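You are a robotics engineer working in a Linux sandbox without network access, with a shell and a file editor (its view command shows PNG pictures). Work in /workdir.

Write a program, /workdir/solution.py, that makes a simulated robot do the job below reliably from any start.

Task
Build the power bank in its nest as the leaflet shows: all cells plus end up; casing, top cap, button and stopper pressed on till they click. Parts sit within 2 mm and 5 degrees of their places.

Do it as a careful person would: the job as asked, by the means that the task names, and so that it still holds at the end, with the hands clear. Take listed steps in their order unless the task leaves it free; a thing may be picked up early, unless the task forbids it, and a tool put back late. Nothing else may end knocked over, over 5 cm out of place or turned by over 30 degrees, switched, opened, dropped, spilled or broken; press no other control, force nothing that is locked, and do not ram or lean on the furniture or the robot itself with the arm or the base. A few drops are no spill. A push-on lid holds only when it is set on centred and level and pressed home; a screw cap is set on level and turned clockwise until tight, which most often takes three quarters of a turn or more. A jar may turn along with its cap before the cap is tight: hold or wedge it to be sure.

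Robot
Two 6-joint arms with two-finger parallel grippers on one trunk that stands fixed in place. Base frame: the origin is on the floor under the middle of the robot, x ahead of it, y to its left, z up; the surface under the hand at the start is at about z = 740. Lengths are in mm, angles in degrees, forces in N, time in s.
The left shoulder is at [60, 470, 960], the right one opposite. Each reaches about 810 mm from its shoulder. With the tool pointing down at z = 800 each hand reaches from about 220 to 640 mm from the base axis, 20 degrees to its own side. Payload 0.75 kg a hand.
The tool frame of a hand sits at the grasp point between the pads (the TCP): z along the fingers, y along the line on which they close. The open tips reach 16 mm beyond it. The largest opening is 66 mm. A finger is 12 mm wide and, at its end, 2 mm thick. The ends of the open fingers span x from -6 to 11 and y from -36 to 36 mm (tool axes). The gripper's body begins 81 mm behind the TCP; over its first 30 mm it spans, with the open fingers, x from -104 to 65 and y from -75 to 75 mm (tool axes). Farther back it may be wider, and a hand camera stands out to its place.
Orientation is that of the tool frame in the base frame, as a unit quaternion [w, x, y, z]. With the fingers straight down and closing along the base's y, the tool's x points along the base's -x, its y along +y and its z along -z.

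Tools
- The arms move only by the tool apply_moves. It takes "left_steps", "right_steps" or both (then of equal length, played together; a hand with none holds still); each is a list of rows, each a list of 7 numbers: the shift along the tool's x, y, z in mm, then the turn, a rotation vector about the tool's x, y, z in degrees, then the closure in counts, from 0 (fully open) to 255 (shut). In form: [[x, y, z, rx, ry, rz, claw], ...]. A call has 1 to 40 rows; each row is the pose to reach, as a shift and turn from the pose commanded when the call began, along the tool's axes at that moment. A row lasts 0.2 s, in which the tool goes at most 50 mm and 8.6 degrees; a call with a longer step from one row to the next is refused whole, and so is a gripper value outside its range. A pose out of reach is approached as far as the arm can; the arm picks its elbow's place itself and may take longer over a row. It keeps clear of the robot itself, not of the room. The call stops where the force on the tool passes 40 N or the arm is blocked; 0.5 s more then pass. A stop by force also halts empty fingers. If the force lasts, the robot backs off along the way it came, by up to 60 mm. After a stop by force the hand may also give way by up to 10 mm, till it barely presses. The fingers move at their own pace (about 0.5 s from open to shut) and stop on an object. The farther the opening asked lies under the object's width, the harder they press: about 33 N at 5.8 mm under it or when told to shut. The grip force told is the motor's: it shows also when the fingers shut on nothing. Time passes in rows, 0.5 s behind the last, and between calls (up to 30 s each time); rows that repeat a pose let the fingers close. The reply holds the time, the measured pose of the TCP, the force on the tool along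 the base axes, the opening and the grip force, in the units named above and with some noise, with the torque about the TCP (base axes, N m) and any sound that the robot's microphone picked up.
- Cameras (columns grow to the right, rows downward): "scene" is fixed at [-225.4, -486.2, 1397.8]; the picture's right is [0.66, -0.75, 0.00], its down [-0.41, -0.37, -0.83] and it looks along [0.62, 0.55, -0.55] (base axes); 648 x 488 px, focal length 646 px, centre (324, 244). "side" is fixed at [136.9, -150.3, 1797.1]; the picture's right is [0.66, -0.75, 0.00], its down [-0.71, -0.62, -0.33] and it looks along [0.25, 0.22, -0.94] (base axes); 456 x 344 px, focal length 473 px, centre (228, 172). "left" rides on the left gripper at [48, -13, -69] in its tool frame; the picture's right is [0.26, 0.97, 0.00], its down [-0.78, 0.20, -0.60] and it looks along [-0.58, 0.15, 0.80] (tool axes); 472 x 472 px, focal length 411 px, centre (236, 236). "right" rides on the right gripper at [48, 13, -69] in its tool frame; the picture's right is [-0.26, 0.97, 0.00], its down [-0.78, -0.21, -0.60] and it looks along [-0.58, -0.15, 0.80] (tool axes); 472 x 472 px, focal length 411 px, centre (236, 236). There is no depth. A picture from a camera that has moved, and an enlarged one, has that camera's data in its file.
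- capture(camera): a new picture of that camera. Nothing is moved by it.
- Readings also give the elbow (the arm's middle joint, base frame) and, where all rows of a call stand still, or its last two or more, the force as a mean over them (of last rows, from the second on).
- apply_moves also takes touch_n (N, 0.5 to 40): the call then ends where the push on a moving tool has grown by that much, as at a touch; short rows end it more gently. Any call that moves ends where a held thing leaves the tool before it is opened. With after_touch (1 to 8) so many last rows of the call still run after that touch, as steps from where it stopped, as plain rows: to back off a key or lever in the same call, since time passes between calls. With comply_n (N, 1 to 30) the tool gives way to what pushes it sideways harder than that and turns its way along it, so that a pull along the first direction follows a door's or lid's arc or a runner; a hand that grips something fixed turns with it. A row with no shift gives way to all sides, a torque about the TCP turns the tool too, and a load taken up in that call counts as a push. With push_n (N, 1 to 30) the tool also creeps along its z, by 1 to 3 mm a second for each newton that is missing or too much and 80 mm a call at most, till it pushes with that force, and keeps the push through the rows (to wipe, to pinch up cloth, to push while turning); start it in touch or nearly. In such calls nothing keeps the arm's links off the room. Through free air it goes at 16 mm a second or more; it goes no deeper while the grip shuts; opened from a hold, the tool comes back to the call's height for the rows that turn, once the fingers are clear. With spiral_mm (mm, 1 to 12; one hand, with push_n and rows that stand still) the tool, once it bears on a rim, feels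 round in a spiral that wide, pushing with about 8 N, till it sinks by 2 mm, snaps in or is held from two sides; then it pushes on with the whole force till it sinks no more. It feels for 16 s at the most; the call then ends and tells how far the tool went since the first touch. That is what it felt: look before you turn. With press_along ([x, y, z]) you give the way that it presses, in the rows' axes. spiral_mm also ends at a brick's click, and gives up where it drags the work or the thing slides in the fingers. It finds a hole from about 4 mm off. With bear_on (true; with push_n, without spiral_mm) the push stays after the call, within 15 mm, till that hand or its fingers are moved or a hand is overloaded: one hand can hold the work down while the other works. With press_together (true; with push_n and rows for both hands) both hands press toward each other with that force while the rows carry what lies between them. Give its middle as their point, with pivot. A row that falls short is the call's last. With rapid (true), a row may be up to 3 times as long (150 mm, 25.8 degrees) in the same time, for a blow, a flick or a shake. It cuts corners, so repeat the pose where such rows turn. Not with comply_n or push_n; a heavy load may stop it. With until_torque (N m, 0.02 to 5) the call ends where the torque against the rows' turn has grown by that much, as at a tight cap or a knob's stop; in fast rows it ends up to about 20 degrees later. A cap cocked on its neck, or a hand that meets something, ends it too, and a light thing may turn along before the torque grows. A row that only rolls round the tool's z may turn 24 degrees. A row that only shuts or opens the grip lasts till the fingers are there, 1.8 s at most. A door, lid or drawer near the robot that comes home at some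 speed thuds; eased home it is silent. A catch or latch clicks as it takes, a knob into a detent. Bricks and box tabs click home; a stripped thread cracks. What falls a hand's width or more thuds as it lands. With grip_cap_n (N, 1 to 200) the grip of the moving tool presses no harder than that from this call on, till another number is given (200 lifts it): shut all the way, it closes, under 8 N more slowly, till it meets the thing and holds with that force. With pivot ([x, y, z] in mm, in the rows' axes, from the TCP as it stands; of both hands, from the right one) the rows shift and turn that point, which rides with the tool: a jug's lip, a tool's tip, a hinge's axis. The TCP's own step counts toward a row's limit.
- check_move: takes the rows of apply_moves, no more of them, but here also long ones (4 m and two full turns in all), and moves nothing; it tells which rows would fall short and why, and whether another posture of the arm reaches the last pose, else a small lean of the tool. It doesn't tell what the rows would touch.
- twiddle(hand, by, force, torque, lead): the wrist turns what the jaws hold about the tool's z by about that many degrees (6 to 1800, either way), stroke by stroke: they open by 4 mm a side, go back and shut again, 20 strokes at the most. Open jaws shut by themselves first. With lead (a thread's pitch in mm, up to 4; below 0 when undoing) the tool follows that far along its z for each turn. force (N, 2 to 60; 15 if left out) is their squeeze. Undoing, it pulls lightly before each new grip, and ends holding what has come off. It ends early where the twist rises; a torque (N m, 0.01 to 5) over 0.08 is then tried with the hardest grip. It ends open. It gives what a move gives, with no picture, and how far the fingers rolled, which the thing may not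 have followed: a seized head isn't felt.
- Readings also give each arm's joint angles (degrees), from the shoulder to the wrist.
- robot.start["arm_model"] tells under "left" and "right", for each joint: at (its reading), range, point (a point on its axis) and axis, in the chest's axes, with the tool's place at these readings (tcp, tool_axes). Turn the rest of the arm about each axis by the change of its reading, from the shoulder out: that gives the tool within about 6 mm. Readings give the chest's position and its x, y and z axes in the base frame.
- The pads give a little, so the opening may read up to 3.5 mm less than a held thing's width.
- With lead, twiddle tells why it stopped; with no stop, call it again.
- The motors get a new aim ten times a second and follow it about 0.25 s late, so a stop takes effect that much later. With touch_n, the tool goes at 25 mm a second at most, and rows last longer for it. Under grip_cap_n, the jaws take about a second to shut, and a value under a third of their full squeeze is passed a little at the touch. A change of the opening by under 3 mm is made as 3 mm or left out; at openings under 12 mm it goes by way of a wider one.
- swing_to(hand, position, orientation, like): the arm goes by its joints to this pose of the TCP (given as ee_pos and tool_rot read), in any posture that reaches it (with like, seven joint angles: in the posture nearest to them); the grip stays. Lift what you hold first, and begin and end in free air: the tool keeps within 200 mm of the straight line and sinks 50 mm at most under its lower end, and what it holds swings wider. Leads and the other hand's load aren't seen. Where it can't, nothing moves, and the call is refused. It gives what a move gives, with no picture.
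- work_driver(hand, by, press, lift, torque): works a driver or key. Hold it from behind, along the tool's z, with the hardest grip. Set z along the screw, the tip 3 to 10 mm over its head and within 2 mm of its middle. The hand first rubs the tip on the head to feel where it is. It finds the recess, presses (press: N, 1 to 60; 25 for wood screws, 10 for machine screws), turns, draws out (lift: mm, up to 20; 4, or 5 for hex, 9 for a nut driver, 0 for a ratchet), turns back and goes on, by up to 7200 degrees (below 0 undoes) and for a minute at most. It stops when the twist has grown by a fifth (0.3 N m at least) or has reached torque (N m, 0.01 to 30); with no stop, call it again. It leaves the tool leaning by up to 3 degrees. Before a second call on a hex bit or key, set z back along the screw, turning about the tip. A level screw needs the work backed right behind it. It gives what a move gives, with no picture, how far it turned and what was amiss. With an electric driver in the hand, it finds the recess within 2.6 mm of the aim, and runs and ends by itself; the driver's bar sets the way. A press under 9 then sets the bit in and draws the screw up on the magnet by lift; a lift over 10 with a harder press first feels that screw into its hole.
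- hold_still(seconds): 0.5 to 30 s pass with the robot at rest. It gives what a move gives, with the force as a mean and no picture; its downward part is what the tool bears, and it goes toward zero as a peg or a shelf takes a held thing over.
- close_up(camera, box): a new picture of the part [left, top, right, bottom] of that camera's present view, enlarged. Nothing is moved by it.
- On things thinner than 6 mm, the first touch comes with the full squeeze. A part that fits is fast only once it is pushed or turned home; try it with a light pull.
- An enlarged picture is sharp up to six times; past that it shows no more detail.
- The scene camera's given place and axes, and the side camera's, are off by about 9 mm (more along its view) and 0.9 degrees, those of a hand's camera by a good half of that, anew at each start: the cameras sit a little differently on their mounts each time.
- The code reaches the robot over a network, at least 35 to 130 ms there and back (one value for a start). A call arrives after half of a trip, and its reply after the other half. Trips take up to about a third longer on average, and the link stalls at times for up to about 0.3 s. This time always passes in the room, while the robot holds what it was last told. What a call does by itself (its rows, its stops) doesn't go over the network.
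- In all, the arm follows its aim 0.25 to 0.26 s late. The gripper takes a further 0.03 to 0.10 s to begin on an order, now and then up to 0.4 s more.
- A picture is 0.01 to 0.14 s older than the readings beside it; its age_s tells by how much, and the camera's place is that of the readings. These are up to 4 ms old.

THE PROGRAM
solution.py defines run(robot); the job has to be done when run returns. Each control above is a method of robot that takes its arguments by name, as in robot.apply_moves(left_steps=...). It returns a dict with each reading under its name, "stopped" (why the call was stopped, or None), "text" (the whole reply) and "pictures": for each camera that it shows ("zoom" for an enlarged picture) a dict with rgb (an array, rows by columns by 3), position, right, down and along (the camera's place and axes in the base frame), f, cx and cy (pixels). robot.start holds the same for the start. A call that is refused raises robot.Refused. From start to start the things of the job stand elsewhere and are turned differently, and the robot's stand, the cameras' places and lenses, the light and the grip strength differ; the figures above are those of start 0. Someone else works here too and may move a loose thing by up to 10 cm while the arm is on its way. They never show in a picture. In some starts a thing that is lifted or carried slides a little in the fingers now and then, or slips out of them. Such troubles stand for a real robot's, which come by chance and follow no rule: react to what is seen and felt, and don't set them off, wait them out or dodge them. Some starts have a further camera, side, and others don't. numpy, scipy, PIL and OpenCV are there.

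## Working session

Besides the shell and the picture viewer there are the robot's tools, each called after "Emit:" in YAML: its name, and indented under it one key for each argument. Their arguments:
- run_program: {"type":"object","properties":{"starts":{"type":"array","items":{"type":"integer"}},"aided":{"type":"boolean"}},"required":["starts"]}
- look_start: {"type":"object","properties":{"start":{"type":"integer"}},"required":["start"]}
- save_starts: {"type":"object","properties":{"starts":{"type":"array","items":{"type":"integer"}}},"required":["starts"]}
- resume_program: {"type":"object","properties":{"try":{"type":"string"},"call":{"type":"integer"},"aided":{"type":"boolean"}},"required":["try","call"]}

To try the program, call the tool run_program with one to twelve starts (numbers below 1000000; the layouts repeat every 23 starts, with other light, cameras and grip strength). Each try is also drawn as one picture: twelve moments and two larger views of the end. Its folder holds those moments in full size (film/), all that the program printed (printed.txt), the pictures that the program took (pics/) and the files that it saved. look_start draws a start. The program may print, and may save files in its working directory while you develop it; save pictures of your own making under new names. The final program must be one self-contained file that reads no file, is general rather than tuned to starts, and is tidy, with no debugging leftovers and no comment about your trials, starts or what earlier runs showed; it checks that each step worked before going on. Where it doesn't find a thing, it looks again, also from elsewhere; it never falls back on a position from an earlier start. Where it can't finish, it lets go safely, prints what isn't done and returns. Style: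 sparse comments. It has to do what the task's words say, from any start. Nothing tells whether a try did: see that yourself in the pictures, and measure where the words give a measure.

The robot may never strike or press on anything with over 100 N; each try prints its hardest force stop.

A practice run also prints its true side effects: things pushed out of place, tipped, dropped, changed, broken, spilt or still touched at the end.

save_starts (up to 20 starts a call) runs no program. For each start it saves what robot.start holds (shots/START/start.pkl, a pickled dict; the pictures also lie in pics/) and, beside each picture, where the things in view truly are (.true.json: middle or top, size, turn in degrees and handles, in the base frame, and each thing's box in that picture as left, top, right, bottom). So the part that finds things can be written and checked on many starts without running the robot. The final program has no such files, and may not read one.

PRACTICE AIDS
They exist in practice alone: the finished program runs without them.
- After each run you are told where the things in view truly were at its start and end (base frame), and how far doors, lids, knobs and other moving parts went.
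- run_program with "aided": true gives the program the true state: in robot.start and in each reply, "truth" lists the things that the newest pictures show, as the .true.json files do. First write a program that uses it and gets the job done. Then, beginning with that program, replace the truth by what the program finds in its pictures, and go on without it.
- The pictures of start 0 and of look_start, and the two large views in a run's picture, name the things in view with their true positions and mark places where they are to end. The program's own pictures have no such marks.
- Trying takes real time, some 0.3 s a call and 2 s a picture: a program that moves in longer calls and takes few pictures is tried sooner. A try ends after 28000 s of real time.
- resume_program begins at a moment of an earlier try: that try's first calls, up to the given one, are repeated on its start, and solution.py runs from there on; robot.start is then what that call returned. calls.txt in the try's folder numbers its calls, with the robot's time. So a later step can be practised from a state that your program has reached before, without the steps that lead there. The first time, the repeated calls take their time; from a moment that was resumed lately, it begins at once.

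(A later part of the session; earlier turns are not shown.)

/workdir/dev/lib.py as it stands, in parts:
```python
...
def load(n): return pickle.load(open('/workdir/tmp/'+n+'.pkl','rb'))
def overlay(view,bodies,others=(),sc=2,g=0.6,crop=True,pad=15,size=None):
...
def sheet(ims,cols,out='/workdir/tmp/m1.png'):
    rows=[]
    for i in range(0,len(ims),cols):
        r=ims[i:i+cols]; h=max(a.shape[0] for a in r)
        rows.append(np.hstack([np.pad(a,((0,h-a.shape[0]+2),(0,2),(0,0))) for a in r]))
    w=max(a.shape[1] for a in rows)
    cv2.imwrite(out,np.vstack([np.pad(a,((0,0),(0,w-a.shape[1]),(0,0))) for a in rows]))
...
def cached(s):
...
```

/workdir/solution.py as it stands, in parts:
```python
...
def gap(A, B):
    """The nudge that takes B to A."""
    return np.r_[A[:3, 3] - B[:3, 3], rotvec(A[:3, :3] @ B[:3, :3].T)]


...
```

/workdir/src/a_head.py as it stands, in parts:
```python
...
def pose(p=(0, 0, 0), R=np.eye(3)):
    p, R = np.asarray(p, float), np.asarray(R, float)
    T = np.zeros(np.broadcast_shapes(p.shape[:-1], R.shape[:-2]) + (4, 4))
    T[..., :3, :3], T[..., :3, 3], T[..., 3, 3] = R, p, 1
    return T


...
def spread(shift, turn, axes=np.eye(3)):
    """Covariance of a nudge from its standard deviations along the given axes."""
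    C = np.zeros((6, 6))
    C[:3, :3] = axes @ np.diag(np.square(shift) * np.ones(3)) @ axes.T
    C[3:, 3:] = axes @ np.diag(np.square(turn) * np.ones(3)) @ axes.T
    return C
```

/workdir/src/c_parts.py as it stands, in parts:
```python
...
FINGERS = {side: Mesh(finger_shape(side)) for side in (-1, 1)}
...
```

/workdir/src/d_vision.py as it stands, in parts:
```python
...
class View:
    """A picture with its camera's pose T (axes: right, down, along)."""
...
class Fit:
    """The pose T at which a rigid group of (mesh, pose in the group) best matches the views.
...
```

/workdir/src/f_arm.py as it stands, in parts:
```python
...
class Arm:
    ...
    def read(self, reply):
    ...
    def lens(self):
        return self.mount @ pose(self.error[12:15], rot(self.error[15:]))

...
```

```bash
cd /workdir; cat src/i_plan.py src/j_rig.py
```

```text
# ---------------------------------------------------------------- grasps and room for the hand

REACH = 596.0
TIP = np.array([2.75, 0.0, 16.0])


def box_points(x, y, z, pitch):
    axes = [np.linspace(lo, hi, int(np.ceil((hi - lo) / pitch)) + 1) for lo, hi in (x, y, z)]
    X = np.array(list(itertools.product(*axes)))
    return X[((X == X.min(0)) | (X == X.max(0))).any(1)]


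def finger_points(depths, pitch):
    points = []
    for z in depths:
        x0, x1, inner, outer = (np.interp(z, FINGER_SECTIONS[:, 0], column) for column in FINGER_SECTIONS.T[1:])
        points += [box_points((x0, x1), side, (z, z), pitch) for side in ((inner, outer), (-outer - 1e-3, -inner - 1e-3))]
    return np.concatenate(points)


FINGER_ENDS, FINGER_ROOTS = finger_points((16, 11, 5, -2, -10, -19), 7), finger_points((-30, -44, -57), 20)
HAND_BODY = np.concatenate([box_points(*box, 22) for box in (
    ((-22, 35), (-78, 78), (-97, -68)), ((45, 69), (-27, 27), (-89, -67)), ((-112, -55), (-25, 25), (-141, -99)),
    ((-33, 33), (-33, 33), (-210, -120)))])


def opened(points, opening):
    return points + np.sign(points[:, 1:2] + 1e-6) * EY * opening / 2


def disc(radius):
    return cv2.getStructuringElement(cv2.MORPH_ELLIPSE, (2 * radius + 1,) * 2)


class Room:
    """Height maps of what the hand has to keep off: a tight one for the fingertips, a wide one for the rest."""

    def __init__(self, heights, for_tips=None):
        self.tight = cv2.dilate(heights if for_tips is None else for_tips, disc(1))
        self.wide = cv2.dilate(heights, disc(5))

    @staticmethod
    def over(heights, T, points):
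        X = apply(T.astype(np.float32), points.astype(np.float32))
        return (X[..., 2] - heights[cell_of(X)]).min(-1)

    def for_tips(self, T, opening):
        return self.over(self.tight, T, opened(FINGER_ENDS, opening))

    def for_hand(self, T, opening):
        return self.over(self.wide, T, np.r_[opened(FINGER_ROOTS, opening), HAND_BODY])


def strain(q):
    """A cost for joint angles near the arm's limits; infinite beyond them."""
    reach = np.sqrt(UPPER ** 2 + FOREARM ** 2 + 2 * UPPER * FOREARM * np.cos(np.radians(q[..., 2] - UPPER_LEAN)))
    spare = np.minimum(q - LOWER_LIMIT, UPPER_LIMIT - q)[..., [0, 1, 3, 4, 5]].min(-1)
    cost = (np.maximum(reach - 560, 0) / 36) ** 2 + (np.maximum(20 - spare, 0) / 15) ** 2 + (q[..., 3] / 90) ** 2
    return np.where((reach < REACH) & (spare > 4) & (q[..., 2] < UPPER_LIMIT[2] - 8), cost, np.inf)


class Grasp:
    """The tool's pose T in the part's frame, the width between the fingers, and how little this grasp is liked."""

    def __init__(self, point, R, bite, width, cost, last=True):
        self.T, self.width, self.cost, self.last = pose(point - R @ (TIP - bite * EZ), R), width, cost, last


# The tool points down and closes along y; a lean about y brings the camera over the part if it is positive.
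FACINGS = (DOWN, HALF_TURN @ DOWN)
LEANS = np.arange(-45, 46, 5.0)
# For the long parts: the width, and how far over the underside the fingertips end, in order of liking.
HOLDS = {'bottom cap': (25, (4.5, 6.5)), 'green plate': (21.7, (-2, -3.5, 0.4)), 'black holder': (21.7, (4, 6.5)),
         'orange holder': (21.7, (2.5, 5)), 'red plate': (18, (-2.5, -4, 0.4)), 'board': (18.3, (-3, -4.5, 0.4)),
         'top cap': (29, (3.5, 5.2)), 'casing': (28.4, (64,))}


@functools.cache
def grasps_of(kind):
    grasps = []
    if kind in HOLDS:
        width, feet = HOLDS[kind]
        for facing, lean, along, (rank, foot) in itertools.product(FACINGS, LEANS, (0, -12, 12, -26, 26, -38, 38), enumerate(feet)):
            point = np.array([along, 0, foot + 5 * abs(np.sin(np.radians(lean)))])
            cost = 0.5 * ((lean - 15) / 35) ** 2 + (along / 22) ** 2 + 0.6 * rank
            grasps.append(Grasp(point, facing @ about(1, lean), 0, width, cost))
    if kind == 'casing':
        # A lying casing is pinched by a short wall, with one finger in its mouth.
        for end, side, facing, (slope, bite) in itertools.product(
                (UPRIGHT, OVER), (-1, 1), FACINGS, ((40, 5.0), (44, 4.2), (49, 3.4), (55, 2.6))):
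            for way in (-1, 1):
                R = end @ about(0, way * slope) @ about(2, 90) @ facing
                point = (0, 0, 41) + end @ (54.5 * side, 7.0 * way, 41 - bite)
                grasps.append(Grasp(point, R, 0, 1.1, (5 - bite) / 2, last=False))
    if kind == 'cell':
        for lean, (height, cost) in itertools.product(np.arange(-135, 136, 7.5), ((48, 0), (56, 0.3), (38, 0.5), (16, 1))):
            grasps.append(Grasp(height * EZ, DOWN @ about(1, lean), 3.5, 18, cost + 0.3 * ((lean - 10) / 45) ** 2 * (abs(lean) < 60)))
    if kind in ('button', 'stopper'):
        ways = [(0, 12.8)] if kind == 'button' else [(0, 10.1), (90, 17.1)]
        for (turn, width), lean, bite in itertools.product(ways, np.arange(-180, 180, 7.5), (2.0, 0.3, -1.2)):
            cost = 0.3 * min(((lean - 10) / 45) ** 2, 1.5) + 0.5 * (2 - bite)
            grasps.append(Grasp(8.6 * EZ, about(2, turn) @ DOWN @ about(1, lean), bite, width, cost))
    return grasps


def twins_of(kind, T):
    """The poses in which a part looks as it does at T and stands the same way up."""
    if not KINDS[kind].is_round:
        return [T @ pose(R=twin) for twin in KINDS[kind].twins if twin[2, 2] > 0 and (kind != 'casing' or twin is UPRIGHT)]
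    if abs(T[2, 2]) > 0.95:
        return list(T @ pose(R=about(2, np.arange(0, 360, 15))))
    level = unit(np.cross(EZ, T[:3, 2]))
    return [pose(T[:3, 3], np.c_[np.cross(y, T[:3, 2]), y, T[:3, 2]]) for y in (level, -level)]


# A part that no square grasp reaches is taken askew (roll, yaw); it lines up with the fingers as they close.
SQUARE = [(0, 0)]
ASKEW = list(itertools.product((0, -7, 7, -14, 14), (0, -15, 15, -28, 28)))
GAPES = (14, 7)


def skewed(T, roll, yaw):
    pinch = apply(T, TIP[None])[..., 0, :]
    turn = rot(yaw * EZ) @ rot((roll * unit(np.cross(T[..., :3, 1], EZ))).reshape(-1, 3)).reshape(T[..., :3, :3].shape)
    R = turn @ T[..., :3, :3]
    return pose(pinch - R @ TIP + abs(roll) / 7 * EZ, R)


def rate_tool(arm, T, widths, room):
    """The cost of gripping that width at each tool pose, and how far the fingers may open there."""
    cost = np.where((T[..., 2, 2] < -0.45) & (np.abs(T[..., 2, 1]) < 0.45), 8 * T[..., 2, 1] ** 2, np.inf)
    opening, live = np.zeros(cost.shape), np.isfinite(cost)
    if live.any():
        cost[live] += strain(arm.joints(T[live]))
    for width in np.unique(widths):
        live = np.isfinite(cost) & (widths == width)
        if not live.any():
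            continue
        at = T[live]
        back = shifted(at, -22 * at[:, :3, 2])
        hand = np.minimum(room.for_hand(at, width + GAPES[0]), room.for_hand(back, width + GAPES[0]))
        extra = np.where((hand > 3) & np.isfinite(strain(arm.joints(back))), np.maximum(14 - hand, 0) / 10, np.inf)
        gape, free = np.zeros(len(at)), np.isfinite(extra)
        free[free] = room.for_tips(at[free], width + 2) > 0.3
        for wide in GAPES[::-1]:
            free[free] = np.minimum(room.for_tips(at[free], width + wide), room.for_tips(back[free], width + wide)) > 0.3
            gape[free] = wide
        cost[live] += extra + np.select([gape == GAPES[0], gape > 0], [0, 0.8], np.inf)
        opening[live] = width + gape
    return cost, opening


class Station:
    """A place where a part is or could be put, given by its equivalent poses."""

    def __init__(self, poses, toll=0.0, skews=SQUARE):
        self.ways, self.toll = list(itertools.product(poses, skews)), toll


def rate_stations(arms, grasps, stations, room):
    """Notes in each station the best of its ways for each choice of arm and grasp, with cost and opening."""
    ways = [way for station in stations for way in station.ways]
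    T = np.array([P for P, _ in ways])[:, None] @ np.array([grasp.T for grasp in grasps])
    widths = np.tile([grasp.width for grasp in grasps], (len(ways), 1)).astype(float)
    toll = np.tile([grasp.cost / 2 for grasp in grasps], (len(ways), 1))
    for k, (_, (roll, yaw)) in enumerate(ways):
        if roll or yaw:
            T[k], widths[k] = skewed(T[k], roll, yaw), widths[k] + abs(yaw) / 2 * (widths[k] > 5)
            toll[k] += 0.5 + (roll / 9) ** 2 + (yaw / 18) ** 2
    cost, opening = (np.concatenate(x, 1) for x in zip(*(rate_tool(arm, T, widths, room) for arm in arms)))
    cost += np.tile(toll, len(arms))
    first = 0
    for station in stations:
        own = cost[first:first + len(station.ways)]
        station.cost, station.way = own.min(0) + station.toll, own.argmin(0)
        station.opening = opening[first + station.way, np.arange(cost.shape[1])]
        first += len(station.ways)


TRANSFER = 2.5


def cheapest_route(start, between, goal, most=4):
    """The cost and the legs (from, to, choice of arm and grasp) of the best way to the goal."""
    stations = [start, *between, goal]
    cost = np.array([station.cost for station in stations])
    total, routes = np.r_[0, np.full(len(stations) - 1, np.inf)], [[] for _ in stations]
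    for _ in range(most):
        holding = total[:-1, None] + cost[:-1]
        arriving = holding.min(0) + cost + TRANSFER
        before = list(routes)
        for k in np.flatnonzero(arriving.min(1) < total - 1e-6):
            choice = arriving[k].argmin()
            source = holding[:, choice].argmin()
            total[k], routes[k] = arriving[k, choice], before[source] + [(stations[source], stations[k], choice)]
    return total[-1], routes[-1]


def free_spots(heights, area, radius, near, most=8):
    """Points (x, y, z) with level ground for that radius all round, the nearest first."""
    kernel = disc(int(radius / GRID))
    level = (cv2.dilate(heights, kernel) - cv2.erode(heights, kernel) < 0.5) & (heights < TABLE + 7)
    level &= cv2.erode(area.astype(np.uint8), kernel) > 0
    cells = np.argwhere(level[::4, ::4]) * 4
    X = np.c_[ORIGIN + GRID * cells, heights[tuple(cells.T)]]
    spots = []
    while len(X) and len(spots) < most:
        spots.append(X[np.argmin(norm(X[:, :2] - near))])
        X = X[norm(X - spots[-1]) > 45 + 12 * len(spots)]
    return spots


def stations_at(kind, spots):
    mesh, stations = SHAPES[kind], []
    rests = [UPRIGHT] + {'casing': [about(0, -90)], 'cell': [ON_SIDE], 'button': [ON_SIDE], 'stopper': [ON_SIDE]}.get(kind, [])
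    for spot, rest in itertools.product(spots, rests):
        period = 360 if rest is not UPRIGHT or kind == 'casing' else 1 if KINDS[kind].is_round else 360 // len(KINDS[kind].twins)
        toll = 1.0 * (rest is UPRIGHT and kind in ('button', 'stopper')) + 0.5 * (rest is not UPRIGHT)
        for yaw in range(0, period, 15):
            stations.append(Station(twins_of(kind, resting(mesh, about(2, yaw) @ rest, *spot)), toll))
    return stations


# ---------------------------------------------------------------- moving the arms

def between(A, B, pace):
    """Poses along the straight line from A to B, at most pace mm apart."""
    d = gap(B, A)
    share = np.linspace(0, 1, int(max(norm(d[:3]), 6 * norm(d[3:])) / pace) + 2)[1:, None]
    return pose(A[:3, 3] + share * d[:3], rot(share * d[3:]) @ A[:3, :3])


def reachable(arm, T):
    """T, drawn toward the shoulder as far as the arm needs."""
    wrist = T[..., :3, 3] - HAND * T[..., :3, 2] - arm.stand()[:3, 3]
    level = wrist * (1, 1, 0)
    most = np.sqrt((REACH + 4) ** 2 - wrist[..., 2] ** 2)
    return shifted(T, -unit(level) * np.maximum(norm(level) - most, 0)[..., None])


# How far a joint typically ends from where it is sent in a small step.
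JITTER = np.array([0.08, 0.2, 0.2, 0.12, 0.14, 0.12])
JOINT_SETS = np.array(list(itertools.product((0, 1), repeat=6))[1:])


class Rig:
    def __init__(self, robot):
        self.robot = robot
        self.arms = [Arm(name, robot.start) for name in ('left', 'right')]

    def take(self, reply):
        for arm in self.arms:
            arm.read(reply)
        return reply

    def send(self, aims, **options):
        """Plays joint aims, given row by row for one or both arms. False if the robot stopped them."""
        aims = {arm: within_limits(arm.aim, rows) for arm, rows in aims.items()}
        count = max(map(len, aims.values()))
        for first in range(0, count, 40):
            part = {arm: rows[np.minimum(np.arange(first, min(first + 40, count)), len(rows) - 1)] for arm, rows in aims.items()}
            steps = {arm.name + '_steps': arm.rows(rows).tolist() for arm, rows in part.items()}
            self.reply = self.take(self.robot.apply_moves(**steps, **options))
            for arm, rows in part.items():
                arm.aim = arm.q + arm.sag if self.reply['stopped'] else rows[-1]
            if self.reply['stopped']:
                return False
        return True

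    def follow(self, paths, wait=0, free=True):
        """Takes the arms along joint paths; in free air this also teaches how much each joint sags."""
        if not all(np.isfinite(path).all() for path in paths.values()):
            raise Trouble('out of reach')
        before = {arm: arm.q for arm in paths}
        aims = {arm: arm.lead(np.r_[path, np.repeat(path[-1:], wait, 0)]) for arm, path in paths.items()}
        if not self.send(aims):
            raise Trouble('the arm was stopped: %s' % self.reply['stopped'])
        for arm, path in paths.items():
            last = path[-1] - np.r_[[before[arm]], path][max(len(path) - 2, 0)]
            sure = free & (np.abs(last) > 0.4) & ((arm.q - before[arm]) * last != 0)
            arm.sag += 0.5 * np.clip(arm.aim - arm.q - SLACK * np.sign(last) - arm.sag, -1.5, 1.5) * sure

    def line(self, arm, T, pace=12, wait=0, free=True):
        self.follow({arm: arm.joints(reachable(arm, between(arm.tool(), T, pace)))}, wait, free)

    def grip(self, arm, opening):
        arm.opening = np.clip(opening, 0, 66)
        self.send({arm: arm.aim[None]})

    def shot(self, arm):
        return Shot(self.take(self.robot.capture(camera=arm.name))['pictures'][arm.name], arm)

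    def steer(self, arm, goal, points, across, below, above, tries):
        """Corrects the tool till the points it carries are that near to where they would be at the goal."""
        for attempt in range(tries):
            X = apply(arm.tool(), points)
            off = apply(goal, points) - X
            ease = 1 + attempt / tries
            if np.abs(off[:, :2]).max() < across * ease and -above * ease < off[:, 2].max() < below * ease:
                return True
            _, pivots, axes = chain(np.zeros(3), arm.q + arm.error[:6])
            weight = 1 / np.array([across, across, (above + below) / 2])
            J = (twists(apply(arm.stand(), pivots), np.broadcast_to(axes, (len(X), 6, 3)), X)[:, :3] * weight[:, None]).reshape(-1, 6)
            off = ((off + (above - below) / 2 * EZ) * weight).ravel()
            # Every joint that moves adds its own error, so as few as will do are used.
            some = J * JOINT_SETS[:, None]
            steps = np.linalg.solve(np.swapaxes(some, 1, 2) @ some + 0.3 * np.eye(6), (off @ some)[..., None])[..., 0]
            left = np.sum((off - steps @ J.T) ** 2, 1) + JOINT_SETS @ (JITTER * norm(J.T)) ** 2
            step = steps[np.argmin(left)]
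            ahead = arm.aim - arm.q - arm.sag
            pulling = (ahead * step > 0) & (np.abs(ahead) > 0.5 * SLACK)
            self.send({arm: (arm.q + arm.sag + step + np.where(pulling, ahead, SLACK * np.sign(step)))[None]})
        return False

    def course(self, arm, goal, room):
        """Joint angles row by row to the goal: up, across and down, as low as the room allows."""
        ends = [arm.tool(), arm.tool(goal)]
        points = [opened(FINGER_ENDS[::3], max(arm.width, arm.opening)), opened(FINGER_ROOTS, arm.width), HAND_BODY]
        if arm.load:
            points.append(apply(arm.grasp, box_points(*zip(arm.load.mesh.lo, arm.load.mesh.hi), 15)))
        points = np.concatenate(points)
        ways = []
        for T, q in zip(ends, (arm.q, goal)):
            inward = unit((arm.shoulder - T[:3, 3]) * (1, 1, 0))
            ways.append([(0, q[None])])
            for rise, back in itertools.product((25, 60, 110, 170), (0, 50, 130)):
                up = shifted(T, min(rise, 40) * EZ)
                steps = np.r_[between(T, up, 20), between(up, shifted(T, rise * EZ + back * inward), 35)[int(rise <= 40 and not back):]]
                steps = arm.joints(reachable(arm, steps))
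                if np.all((steps > LOWER_LIMIT) & (steps < UPPER_LIMIT)):
                    ways[-1].append((rise + back, np.r_[[q], steps]))
        best = -np.inf, None
        for (_, out), (_, home) in sorted(itertools.product(*ways), key=lambda pair: pair[0][0] + pair[1][0]):
            path = np.r_[out, subdivided(out[-1], [home[-1]], 42), home[::-1][1:]]
            T = arm.tool(np.linspace(path[:-1], path[1:], 4, axis=1)[:, :3].reshape(-1, 6))
            T = np.r_[T, ends[1:]]
            gone = np.r_[0, np.cumsum(norm(np.diff(T[:, :3, 3], axis=0)))]
            clear = room.over(room.wide, T, points)
            spare = (clear - np.minimum(22, np.minimum(clear[0] + 0.3 * gone, clear[-1] + 0.3 * (gone[-1] - gone)))).min()
            if spare > best[0]:
                best = spare, path[1:]
            if spare > -2:
                break
        if best[0] < -14:
            raise Trouble('no way for the arm')
        return best[1]
```

```bash
cd /workdir; cat src/k_job.py dev/lib.py dev/guard.py dev/build.sh dev/dry.py dev/all.sh dev/t24.py dev/t27.py
```

```text
# ---------------------------------------------------------------- the job

SURVEY = [(250, 430, 0), (430, 430, 0), (440, 270, 0), (420, 100, -15), (250, 50, 0), (250, 240, 0)]
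SIGHT = unit((0, -0.27, 1))


def corners(mesh):
    return np.array([(x, y, mesh.lo[2]) for x in (mesh.lo[0], mesh.hi[0]) for y in (mesh.lo[1], mesh.hi[1])])


class Table:
    """What is known of the things on the table, and the looking that keeps it so."""

    def __init__(self, robot):
        self.rig = Rig(robot)
        self.arms = self.rig.arms
        self.furniture, self.loose, self.built = [], [], []
        self.fixed = np.full(EXTENT, TABLE, np.float32)

    def heights(self, without=(), built=True):
        things = [thing for thing in self.loose + self.built * built if thing not in without]
        return np.maximum(self.fixed, height_map([thing.body() for thing in things]))

    def room(self, without=()):
        return Room(self.heights(without))

    def high(self, arm, x, y, yaw, z=990):
        return arm.joints(pose((x, y * arm.side, z), about(2, yaw * arm.side) @ DOWN))

    def travel(self, arm, q, room=None):
        """Parks the other arm, then takes this one to the joint angles q."""
        room = room or self.room()
        other = self.arms[arm is self.arms[0]]
        home = self.high(other, *SURVEY[0])
        if np.abs(other.q - home).max() > 6:
            self.rig.follow({other: self.rig.course(other, home, room)})
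        self.rig.follow({arm: self.rig.course(arm, q, room)}, wait=1)

    def sweep(self, stops=SURVEY):
        """Pictures of the whole table from above; the arms take turns over its middle."""
        shots = []
        for k in range(len(stops)):
            goals = {arm: self.high(arm, *stops[(k + lag) % len(stops)]) for arm, lag in zip(self.arms, (0, len(stops) // 2))}
            if k == 0:
                self.rig.follow({self.arms[0]: subdivided(self.arms[0].q, [goals[self.arms[0]]], 42)})
            self.rig.follow({arm: subdivided(arm.q, [q], 42) for arm, q in goals.items()}, wait=1)
            shots += [self.rig.shot(arm) for arm in self.arms]
        return shots

    def viewpoints(self, arm, target, near, far, room, count=1500, slant=50):
        """Random joint angles from which the arm's camera looks at the target with room to spare."""
        rng = np.random.default_rng(count)
        R = rot(np.c_[rng.uniform(-40, 40, (count, 2)), np.zeros(count)]) @ about(2, rng.uniform(-180, 180, count)) @ DOWN
        spot = apply(arm.lens(), np.outer(rng.uniform(near, far, count), SIGHT))
        T = pose(target - (R @ spot[..., None])[..., 0], R)
        q = arm.joints(T)
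        good = (strain(q) < 1.5) & (angle(target - (T @ arm.lens())[:, :3, 3], -EZ) < slant) & (T[:, 0, 3] > 220)
        good[good] = room.over(room.wide, T[good], np.r_[opened(FINGER_ENDS, 66), HAND_BODY]) > 25
        return q[good]

    def calibrate(self, shots):
        """Finds the nest and learns each arm's errors from looking at it from several sides."""
        fits = [(shot, fit) for shot in shots if (fit := sight_nest(shot))]
        if not fits:
            raise Trouble('the nest is not in sight')
        self.nest = nest = Thing('nest', levelled(max(fits, key=lambda f: f[1].score)[1].T, TABLE + 10))
        sightings = [Sighting(shot, nest, fit) for shot, fit in fits if norm(gap(fit.T, nest.T)[:2]) < 70]
        anchor = {nest: (nest.T, spread((100, 100, 0.2), (0.05, 0.05, 20)))}
        calibrate(self.arms, sightings, anchor)
        for shot in shots:
            shot.place()
        backdrop = [(thing.mesh, shifted(thing.T, -20 * EX)) for thing in find_furniture(Evidence(shots, nest))]
        room = Room(height_map(backdrop, TABLE + 95))
        for arm in self.arms:
            q = self.viewpoints(arm, nest.T[:3, 3], 200, 330, room, 3000)
            seen = 0
            for _ in range(9):
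                J = arm.sway(q, np.tile(nest.T[:3, 3], (len(q), 1))) / np.sqrt(np.diag(MODEL_ERROR))[:, None]
                gain = np.linalg.slogdet(J @ arm.doubt @ np.swapaxes(J, 1, 2) + np.eye(6))[1]
                best = q[np.argmax(gain - np.abs(q - arm.q).max(1) / 150)]
                q = q[np.abs(q - best).max(1) > 20]
                self.travel(arm, best, room)
                shots.append(self.rig.shot(arm))
                fit = sight_nest(shots[-1], nest)
                if fit:
                    sightings.append(Sighting(shots[-1], nest, fit))
                    calibrate(self.arms, sightings, anchor)
                    seen += sightings[-1].misfit < 40
                if seen == 5:
                    break
            if seen < 3:
                raise Trouble('the nest could not be seen well enough')
        for shot in shots:
            shot.place()

    def survey(self):
        shots = self.sweep()
        self.calibrate(shots)
        evidence = Evidence(shots, self.nest)
        evidence.furniture = self.furniture = [self.nest] + find_furniture(evidence)
        self.area = work_area(evidence)
        self.loose = choose_parts(find_parts(evidence, KINDS, self.area), {name: kind.count for name, kind in KINDS.items()})
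        for thing in self.loose:
            thing.shots = best_shots(shots, thing.mesh, thing.T, 4)
            if thing.kind in ('green plate', 'red plate', 'board') and abs(thing.T[2, 3] - TABLE - 13) < 3:
                thing.T = levelled(thing.T, TABLE + 13)
                self.furniture.append(Thing('riser', thing.T))
        self.fixed = height_map([thing.body() for thing in self.furniture])

    def around(self, X, without=()):
        """Bodies near the point X that may hide others."""
        things = [thing for thing in self.loose + self.built + self.furniture if thing.kind in (*KINDS, 'nest', 'cell mat')]
        bodies = [thing.body() for thing in things if thing not in without and norm(thing.middle() - X) < 60 + max(thing.mesh.hi)]
        return bodies + [(arm.load.mesh, arm.tool() @ arm.grasp) for arm in self.arms if arm.load and arm.load not in without]
import glob,pickle,time,sys,os,json
for _f in sorted(glob.glob('/workdir/src/*.py')): exec(compile(open(_f).read(),_f,'exec'))
np.set_printoptions(precision=2,suppress=True,linewidth=200)
def load(n): return pickle.load(open('/workdir/tmp/'+n+'.pkl','rb'))
def overlay(view,bodies,others=(),sc=2,g=0.6,crop=True,pad=15,size=None):
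    X,u,n,st=visible_edges(view,list(bodies),list(others),1500)
    im=np.ascontiguousarray(view.rgb[...,::-1]); im=(255*(im/255.)**g).astype(np.uint8)
    lo=np.zeros(2,int)
    if crop and len(u):
        lo=np.maximum(u.min(0)-pad,0).astype(int); hi=np.minimum(u.max(0)+pad,view.size).astype(int); im=im[lo[1]:hi[1],lo[0]:hi[0]]
    if size: sc=size/max(im.shape[:2])
    im=cv2.resize(im,None,fx=sc,fy=sc,interpolation=cv2.INTER_CUBIC)
    if len(u):
        o,s=edge_candidates(view,u,n,st,3); ok=(s*np.exp(-.5*(o/.8)**2)).max(1)>.3
        for p,k in zip((u-lo)*sc,ok):
            x,y=int(p[0]),int(p[1]); im[max(y-1,0):y+1,max(x-1,0):x+1]=(0,255,0) if k else (0,0,255)
    return im
def label(im,t): cv2.putText(im,t,(3,12),0,.45,(0,255,255),1); return im
def sheet(ims,cols,out='/workdir/tmp/m1.png'):
    rows=[]
    for i in range(0,len(ims),cols):
        r=ims[i:i+cols]; h=max(a.shape[0] for a in r)
        rows.append(np.hstack([np.pad(a,((0,h-a.shape[0]+2),(0,2),(0,0))) for a in r]))
    w=max(a.shape[1] for a in rows)
    cv2.imwrite(out,np.vstack([np.pad(a,((0,0),(0,w-a.shape[1]),(0,0))) for a in rows]))
def rectify(view,T,z,xr,yr,s,grid=5,g=0.6):
    u=(np.arange(xr[0]*s,xr[1]*s)+.5)/s; v=(np.arange(yr[1]*s,yr[0]*s,-1)-.5)/s
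    X=apply(T,np.stack(np.broadcast_arrays(u[None],v[:,None],z),-1))
    q=(view.project(X)-.5).astype(np.float32)
    im=cv2.remap(np.ascontiguousarray(view.rgb[...,::-1]),q[...,0],q[...,1],cv2.INTER_CUBIC); im=(255*(im/255.)**g).astype(np.uint8); o=im.copy()
    for a in range(int(np.ceil(xr[0]/grid))*grid,int(xr[1]),grid):
        x=int((a-xr[0])*s); cv2.line(o,(x,0),(x,9999),(0,0,255),1); [cv2.putText(k,str(a),(x+1,10),0,.35,(255,0,0),1) for k in(im,o)]
    for a in range(int(np.ceil(yr[0]/grid))*grid,int(yr[1]),grid):
        x=int((yr[1]-a)*s); cv2.line(o,(0,x),(9999,x),(0,0,255),1); [cv2.putText(k,str(a),(0,x-1),0,.35,(255,0,0),1) for k in(im,o)]
    return cv2.addWeighted(im,.75,o,.25,0)
I4=np.eye(4)
def survey(s):
    f=glob.glob('/workdir/runs/01[678]_start%d/survey.pkl'%s)[0]
    st,P,L=pickle.load(open(f,'rb'))
    for p in P: p['pic']['rgb']=cv2.imdecode(p['pic']['rgb'],1)
    return st,P
def shots_of(s):
    st,P=survey(s); A=[Arm(n,st) for n in('left','right')]; S=[]
    for p in P:
        k=int(p['arm']=='right'); A[k].q=p['q'][k]; A[k].width=p['w']; S.append(Shot(p['pic'],A[k])); S[-1].tag=p['tag']
    T={}
    for p in P:
        for t in p['truth']: T[(t['name'],tuple(t['centre']))]=t
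    return A,S,list(T.values())
KIND={'bottom cap':'bottom cap','green contact plate':'green plate','black cell holder':'black holder','round cell':'cell','orange cell holder':'orange holder','red contact plate':'red plate','control board':'board','outer casing':'casing','top cap':'top cap','power button':'button','dust stopper':'stopper'}
def calibrated(s,verbose=False):
    A,S,T=shots_of(s)
    F=[(sh,sight_nest(sh)) for sh in S[:12]]; F=[x for x in F if x[1]]
    nest=Thing('nest',levelled(max(F,key=lambda x:x[1].score)[1].T,750))
    G=[Sighting(sh,nest,f) for sh,f in F]; anch={nest:(nest.T,spread((100,100,.2),(.05,.05,20)))}
    calibrate(A,G,anch); sc=[]
    for sh in S[12:]:
        sh.place(); f=sight_nest(sh,nest); sc.append(f.score if f else 0)
        if f: G.append(Sighting(sh,nest,f)); calibrate(A,G,anch)
    for sh in S: sh.place()
    if verbose: print(s,'nest',nest.T[:2,3],'sc',np.array(sc),'misfit',np.array([g.misfit for g in G]).round(0))
    return A,S,T,nest,G,anch
def cached(s):
    f='/workdir/tmp/cal%d.pkl'%s
    A,S,T=shots_of(s)
    if not os.path.exists(f):
        A2,_,_,nest,G,anch=calibrated(s); pickle.dump(([(a.error,a.doubt) for a in A2],nest.T,nest.cov),open(f,'wb'))
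    E,NT,NC=pickle.load(open(f,'rb'))
    for a,e in zip(A,E): a.error,a.doubt=e
    for sh in S: sh.place()
    return A,S,T,Thing('nest',NT,NC)
def layout(s):
    A,S,T,nest=cached(s)
    D=[Thing(k,X) for k,X in pickle.load(open('/workdir/tmp/det%d.pkl'%s,'rb'))]
    F=[d for d in D if d.kind not in KINDS]; L=[d for d in D if d.kind in KINDS]
    for p in L:
        t=min([t for t in T if KIND.get(t['name'])==p.kind],key=lambda t:norm(p.middle()-t['centre']))
        if p.kind in('button','stopper'): p.T=resting(p.mesh,about(2,t['yaw'])@about(0,t['tilt']),*p.middle()[:2],t['foot_top_z'][0])
        if p.kind=='casing':
            p.T=max((p.T@centred(p.mesh)@pose(R=R)@inv(centred(p.mesh)) for R in KINDS['casing'].twins),key=lambda X:-X[2,1]+X[2,2]+about(2,t['yaw'])[:,0]@X[:3,0])
        if p.kind in('green plate','red plate','board'): p.T=levelled(p.T,753); F.append(Thing('riser',p.T))
    return A,S,T,nest,F,L
import signal,os,threading,time as _time
def _guard(limit):
    def boom(*a): raise KeyboardInterrupt('watchdog')
    try: signal.signal(signal.SIGALRM,boom); signal.alarm(int(limit))
    except ValueError: print('no alarm')
    t=threading.Timer(limit+40,lambda:os._exit(3)); t.daemon=True; t.start()
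#!/bin/bash
# build.sh [files...] -> solution.py
cd /workdir; cat "$@" > solution.py; python3 -m py_compile solution.py && wc -l solution.py
# dry run of solution.py against a kinematic stand-in that only validates the calls
import pickle,runpy,os,sys,numpy as np
from scipy.spatial.transform import Rotation as Ro
G=runpy.run_path('/workdir/solution.py'); os.chdir('/workdir/tmp')
class R:
    class Refused(Exception): pass
    def __init__(s):
        s.start=pickle.load(open('/workdir/shots/%s/start.pkl'%(sys.argv[1] if len(sys.argv)>1 else 3),'rb')); s.r=dict(s.start); s.T={}; s.n=0; s.t=0; s.p=0
        for h in('left','right'):
            q=s.r[h+'_tool_rot']; s.T[h]=G['pose'](s.r[h+'_ee_pos'],Ro.from_quat(q[1:]+q[:1]).as_matrix())
    def apply_moves(s,left_steps=None,right_steps=None,**kw):
        s.n+=1; s.r=dict(s.r,stopped=None); s.t+=.5+.2*len(left_steps or right_steps)
        for h,rows in(('left',left_steps),('right',right_steps)):
            if rows is None: continue
            rows=np.array(rows); assert 1<=len(rows)<=40 and np.isfinite(rows).all()
            Ts=np.r_[[np.eye(4)],G['pose'](rows[:,:3],G['rot'](rows[:,3:6]))]; D=G['inv'](Ts[:-1])@Ts[1:]
            assert G['norm'](D[:,:3,3]).max()<=50 and G['norm'](G['rotvec'](D[:,:3,:3])).max()<=8.6
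            T=s.T[h]=s.T[h]@Ts[-1]; q=Ro.from_matrix(T[:3,:3]).as_quat(); s.r[h+'_ee_pos']=list(T[:3,3]); s.r[h+'_tool_rot']=[q[3],*q[:3]]
            j=G['solve_joints'](np.array([60,470 if h=='left' else -470,960.]),T); assert np.isfinite(j).all()
            s.r[h+'_joint angles']=list(np.insert(j*([-1,1,1,-1,1,-1] if h=='left' else 1),2,0))
        return s.r
    def hold_still(s,seconds): return s.r
    def capture(s,camera): s.p+=1; return dict(s.r,truth=[dict(name="control board",centre=[452,-146,758])])
    def close_up(s,camera,box): s.p+=1; return dict(s.r,pictures={'zoom':s.r['pictures'][camera]})
r=R(); G['run'](r); print('dry ok: calls',r.n,'sim s %.0f'%r.t,'pictures',r.p)
#!/bin/bash
cd /workdir; export OMP_NUM_THREADS=1 OPENBLAS_NUM_THREADS=1
(timeout 560 python3 $1 0 1 2 3 4 5 6 7 8 9 10 11 > tmp/a.txt 2>&1 & timeout 560 python3 $1 12 13 14 15 16 17 18 19 20 21 22 > tmp/b.txt 2>&1; wait); cat tmp/a.txt tmp/b.txt
exec(open('/workdir/dev/lib.py').read())
for s in (map(int,sys.argv[1:]) if len(sys.argv)>1 else range(23)):
    A,S,T,nest=cached(s); t0=time.time(); E=Evidence(S,nest); F=find_furniture(E)+[nest]
    E.furniture=F; C=find_parts(E,KINDS,work_area(nest,F)); P=choose_parts(C,{k:v.count for k,v in KINDS.items()}); out=[]; W={id(t):w for w,t in C}
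    pickle.dump([(p.kind,p.T) for p in P+F],open('/workdir/tmp/det%d.pkl'%s,'wb'))
    T=[t for t in T if t['name'] in KIND]
    M=[(p,min([t for t in T if KIND[t['name']]==p.kind],key=lambda t:norm(p.middle()-t['centre']),default=None)) for p in P]
    off=np.median([p.middle()-t['centre'] for p,t in M if t],0); used=[]
    for p,t in M:
        if t is None: out.append('%s?(%d,%d)'%(p.kind,*p.middle()[:2])); continue
        e=p.middle()-t['centre']-off; tl=angle(p.T[:3,2],EZ); dy=(np.degrees(np.arctan2(p.T[1,0],p.T[0,0]))-t['yaw']+180)%360-180
        if len(KINDS[p.kind].twins)>1: dy=(dy+90)%180-90
        if KINDS[p.kind].is_round: dy=0
        if norm(e)<25: used.append(id(t))
        if norm(e)>7 or abs(tl-t['tilt'])>8 or abs(dy)>8 or W[id(p)]<.22: out.append('%s e(%d,%d,%d) tilt %d/%d dy %d w%.2f m%.2f f%.2f'%(p.kind,*e,tl,t['tilt'],dy,W[id(p)],*p.note[:2]))
    out+=['MISS %s %s T%d'%(KIND[t['name']],t['centre'],t['tilt']) for t in T if id(t) not in used]
    X=[(w,t) for w,t in C if w>.13 and not any(KINDS[p.kind].colour==KINDS[t.kind].colour and overlapping(p,t) for p in P)]
    out+=['extra %s %d,%d w%.2f'%(t.kind,*t.middle()[:2],w) for w,t in X[:2]]
    print(s,'%.0fs n%d'%(time.time()-t0,len(C)),' | '.join(out),flush=True)
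exec(open('/workdir/dev/lib.py').read())
SEAT=[('bottom cap',(0,0,0)),('green plate',(0,0,13)),('black holder',(0,0,6)),*[('cell',(k*PITCH,0,5.6)) for k in range(-2,3)],('orange holder',(0,0,62.6)),('red plate',(0,0,75)),('board',(0,0,76)),('casing',(0,0,3.5)),('top cap',(0,0,81)),('stopper',(-28,0,87)),('button',(32,0,87))]
for s in map(int,sys.argv[1:]):
    A,S,T,nest=cached(s); t0=time.time()
    D=[Thing(k,X) for k,X in pickle.load(open('/workdir/tmp/det%d.pkl'%s,'rb'))]
    F=[d for d in D if d.kind not in KINDS]; L=[d for d in D if d.kind in KINDS]; B=[]
    for p in L:
        t=min([t for t in T if KIND.get(t['name'])==p.kind],key=lambda t:norm(p.middle()-t['centre']))
        if p.kind in('button','stopper'): p.T=resting(p.mesh,about(2,t['yaw'])@about(0,t['tilt']),*p.middle()[:2],t['foot_top_z'][0])
        if p.kind=='casing':
            p.T=max((p.T@centred(p.mesh)@pose(R=R)@inv(centred(p.mesh)) for R in KINDS['casing'].twins),key=lambda X:-X[2,1]+X[2,2]+about(2,t['yaw'])[:,0]@X[:3,0])
        if p.kind in('green plate','red plate','board'): p.T=levelled(p.T,753); F.append(Thing('riser',p.T))
    H0=height_map([f.body() for f in F]); area=work_area(nest,F)&region(nest.T[0,3]-235,900,-700,nest.T[1,3]+430); out=[]
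    for k,seat in SEAT:
        res=[]
        for p in [p for p in L if p.kind==k]:
            H=np.maximum(H0,height_map([x.body() for x in L if x is not p])); HB=np.maximum(H,height_map([x.body() for x in B])); room=Room(HB,HB if k=='cell' else H)
            G=grasps_of(k); st=Station(twins_of(k,p.T)); go=Station(twins_of(k,nest.T@pose(seat)))
            rate_stations(A,G,[st,go],room); go.cost[~np.tile([g.last for g in G],2)]=np.inf
            c,r=cheapest_route(st,[],go)
            if c>6.5:
                sp=free_spots(HB,area,norm((p.mesh.hi-p.mesh.lo)[[0,2]])/2+6,(nest.T[0,3]-130,0)); mid=stations_at(k,sp)
                if mid: rate_stations(A,G,mid,room); c,r=cheapest_route(st,mid,go)
            res.append((c,r,p,np.isfinite(st.cost).sum(),np.isfinite(go.cost).sum()))
        c,r,p,n0,n1=min(res,key=lambda x:x[0]); G=grasps_of(k)
        def lean(ch,stn): X=stn.hold(ch)[0]@G[ch%len(G)].T; return np.degrees(np.arcsin(X[2,0]))
        out.append(k[:3]+':'+(''.join('%s%d'%('LR'[ch//len(G)],lean(ch,b)) for a,b,ch in r) if r else 'NONE(%d,%d)'%(n0,n1))+('!' if np.isfinite(c) and c-2.5*len(r)>3.2*len(r) else ''))
        L.remove(p); B.append(Thing(k,nest.T@pose(seat)))
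    print(s,'%.0fs'%(time.time()-t0),' '.join(out),flush=True)
```

```bash
cd /workdir; python3 -c "
import json
d=json.load(open('shots/22/pics/000_scene.true.json')) if __import__('os').path.exists('shots/22/pics/000_scene.true.json') else None
print(type(d)); 
for t in (d if isinstance(d,list) else d.get('things',d)): print(t)
" 2>&1 | cut -c1-260 | head -40; ls shots/22 shots/22/pics; ls runs/018_start22 2>/dev/null| head; ls runs | tail -5; ls tmp | head -80 | tr '\n' ' '
```

```text
<class 'dict'>
{'name': 'bottom cap', 'centre': [419.0, 186.0, 745.0], 'size': [110.0, 29.0, 11.0], 'yaw': 46.0, 'tilt': 0, 'foot_top_z': [740.0, 751.0], 'box': [286, 323, 349, 348]}
{'name': 'green contact plate', 'centre': [387.0, 331.0, 754.0], 'size': [104.0, 22.0, 3.0], 'yaw': -94.0, 'tilt': 0, 'foot_top_z': [753.0, 756.0], 'box': [251, 380, 306, 438]}
{'name': 'black cell holder', 'centre': [312.0, 185.0, 746.0], 'size': [104.0, 22.0, 12.0], 'yaw': 84.0, 'tilt': 0, 'foot_top_z': [740.0, 752.0], 'box': [344, 341, 392, 394]}
{'name': 'round cell', 'centre': [504.0, 2.0, 778.0], 'size': [18.0, 18.0, 65.0], 'yaw': -27.0, 'tilt': 0, 'foot_top_z': [746.0, 811.0], 'box': [332, 225, 342, 252]}
{'name': 'round cell', 'centre': [345.0, -52.0, 778.0], 'size': [18.0, 18.0, 65.0], 'yaw': -70.0, 'tilt': 0, 'foot_top_z': [746.0, 811.0], 'box': [414, 243, 428, 271]}
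{'name': 'round cell', 'centre': [572.0, -145.0, 778.0], 'size': [18.0, 18.0, 65.0], 'yaw': -90.0, 'tilt': 0, 'foot_top_z': [746.0, 811.0], 'box': [345, 172, 354, 196]}
{'name': 'round cell', 'centre': [685.0, -176.0, 772.0], 'size': [18.0, 18.0, 65.0], 'yaw': -38.0, 'tilt': 0, 'foot_top_z': [740.0, 805.0], 'box': [313, 148, 321, 174]}
{'name': 'round cell', 'centre': [364.0, -237.0, 778.0], 'size': [18.0, 18.0, 65.0], 'yaw': 158.0, 'tilt': 0, 'foot_top_z': [746.0, 811.0], 'box': [448, 195, 460, 213]}
{'name': 'orange cell holder', 'centre': [567.0, 195.0, 751.0], 'size': [104.0, 22.0, 15.0], 'yaw': 73.0, 'tilt': 3, 'foot_top_z': [740.0, 761.0], 'box': [223, 279, 277, 316]}
{'name': 'red contact plate', 'centre': [508.0, -145.0, 754.0], 'size': [100.0, 19.0, 2.0], 'yaw': -90.0, 'tilt': 0, 'foot_top_z': [753.0, 755.0], 'box': [358, 191, 389, 220]}
{'name': 'control board', 'centre': [452.0, -145.0, 758.0], 'size': [100.0, 19.0, 11.0], 'yaw': -90.0, 'tilt': 0, 'foot_top_z': [753.0, 764.0], 'box': [380, 201, 411, 231]}
{'name': 'outer casing', 'centre': [389.0, 87.0, 754.0], 'size': [110.0, 29.0, 82.0], 'yaw': 24.0, 'tilt': 90, 'foot_top_z': [740.0, 769.0], 'box': [328, 276, 395, 331]}
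{'name': 'top cap', 'centre': [398.0, -328.0, 745.0], 'size': [110.0, 29.0, 10.0], 'yaw': -5.0, 'tilt': 0, 'foot_top_z': [740.0, 750.0], 'box': [440, 177, 480, 196]}
{'name': 'power button', 'centre': [466.0, -10.0, 746.0], 'size': [13.0, 13.0, 12.0], 'yaw': -51.0, 'tilt': 0, 'foot_top_z': [740.0, 752.0], 'box': [353, 250, 359, 257]}
{'name': 'dust stopper', 'centre': [280.0, -85.0, 746.0], 'size': [17.0, 10.0, 12.0], 'yaw': -45.0, 'tilt': 0, 'foot_top_z': [740.0, 752.0]}
{'name': 'cell mat', 'centre': [450.0, -145.0, 750.0], 'size': [205.0, 290.0, 20.0], 'yaw': -90.0, 'tilt': 0, 'foot_top_z': [740.0, 760.0], 'box': [316, 168, 477, 281]}
shots/22:
pics
start.pkl

shots/22/pics:
000_left.json
000_left.png
000_left.true.json
000_right.json
000_right.png
000_right.true.json
000_scene.json
000_scene.png
000_scene.true.json
000_side.json
000_side.png
000_side.true.json
calls.txt
film
film.png
pics
printed.txt
solution.py
survey.pkl
018_start18
018_start19
018_start20
018_start21
018_start22
P2.json a.txt b.txt bundle.pkl bundle1.pkl bundle2.pkl cal0.pkl cal1.pkl cal10.pkl cal11.pkl cal12.pkl cal13.pkl cal14.pkl cal15.pkl cal16.pkl cal17.pkl cal18.pkl cal19.pkl cal2.pkl cal20.pkl cal21.pkl cal22.pkl cal3.pkl cal4.pkl cal5.pkl cal6.pkl cal7.pkl cal8.pkl cal9.pkl det0.pkl det1.pkl det10.pkl det11.pkl det12.pkl det13.pkl det14.pkl det15.pkl det16.pkl det17.pkl det18.pkl det19.pkl det2.pkl det20.pkl det21.pkl det22.pkl det3.pkl det4.pkl det5.pkl det6.pkl det7.pkl det8.pkl det9.pkl e1.pkl e2.pkl e3.pkl e3_0.pkl e3_1.pkl e4.pkl fit2.pkl log.pkl m1.png m2.png survey.pkl 
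```

```bash
cd /workdir; cat > dev/t30.py <<'E'
exec(open('/workdir/dev/lib.py').read())
ims=[]
for s in map(int,sys.argv[1:]):
    A,S,T,nest=cached(s)
    for a in A:
        sh=[x for x in S if x.arm is a][:6]
        R=[]
        for x in sh:
            v=View.__new__(View); v.__dict__=dict(x.__dict__); v.T=a.lens(); v.fingers=lambda:[]
            R.append(v)
        G=[(m,pose((0,sd*sh[0].width/2,-16))) for sd,m in FINGERS.items()]
        f=Fit(R,G,pose((0,0,16)),spread(2,1),rounds=6)
        print(s,a.name,sh[0].width,gap(f.T,pose((0,0,16))),'%.2f'%f.score,f.points, np.sqrt(np.diag(a.doubt))[12:])
        if len(ims)<2: ims.append(overlay(R[0],[(m,f.T@l) for m,l in G],crop=False,sc=1.3))
sheet(ims,2)
E
OMP_NUM_THREADS=1 timeout 300 python3 dev/t30.py 0 1 2 3 4 5 22
```

```text
0 left 66.0 [ 0.54 -0.1  -0.39  0.04 -2.42 -0.17] 0.62 408 [0.77 0.8  0.51 0.11 0.41 0.53]
0 right 66.0 [ 0.66  0.39  0.07  0.19 -2.24 -0.63] 0.63 420 [0.97 0.87 0.98 0.14 0.41 0.54]
1 left 66.1 [ 0.28 -0.07 -0.19  0.18 -2.37  0.67] 0.62 546 [0.87 0.86 0.59 0.12 0.4  0.54]
1 right 66.1 [ 0.44 -0.56 -0.56 -0.01 -1.99 -0.32] 0.59 402 [0.87 0.81 0.66 0.14 0.41 0.53]
2 left 66.0 [ 0.77  0.54  0.55  0.21 -2.3   0.98] 0.63 420 [0.79 0.76 0.54 0.11 0.4  0.53]
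2 right 66.0 [ 0.82  0.1   0.34  0.32 -2.26  0.37] 0.54 456 [0.9  0.8  0.72 0.13 0.4  0.53]
3 left 66.1 [ 0.84 -0.13  0.64  0.02 -2.52  0.33] 0.67 360 [0.75 0.73 0.53 0.1  0.4  0.53]
3 right 66.1 [ 0.6  -0.11  0.29  0.11 -2.37  0.25] 0.69 360 [0.77 0.83 1.01 0.13 0.41 0.54]
4 left 66.0 [ 0.77  0.06 -0.56  0.11 -1.94  0.02] 0.62 480 [0.76 0.78 0.56 0.11 0.4  0.53]
4 right 66.0 [ 0.57 -0.13  0.31  0.01 -2.7  -0.59] 0.63 498 [0.9  0.93 0.76 0.14 0.41 0.53]
5 left 66.1 [ 0.52 -0.94  2.38 -0.08 -2.78  1.41] 0.57 504 [0.96 0.98 0.7  0.14 0.4  0.53]
5 right 66.1 [ 0.32  0.13  0.76  0.09 -2.62  0.22] 0.62 504 [0.9  0.82 0.63 0.13 0.4  0.53]
22 left 66.0 [ 0.46 -0.14 -0.75  0.01 -2.34  0.06] 0.60 504 [0.84 0.88 0.56 0.12 0.41 0.53]
22 right 66.0 [ 0.86  0.27 -0.32  0.01 -2.07 -0.24] 0.72 330 [0.76 0.78 0.63 0.12 0.4  0.54]
```

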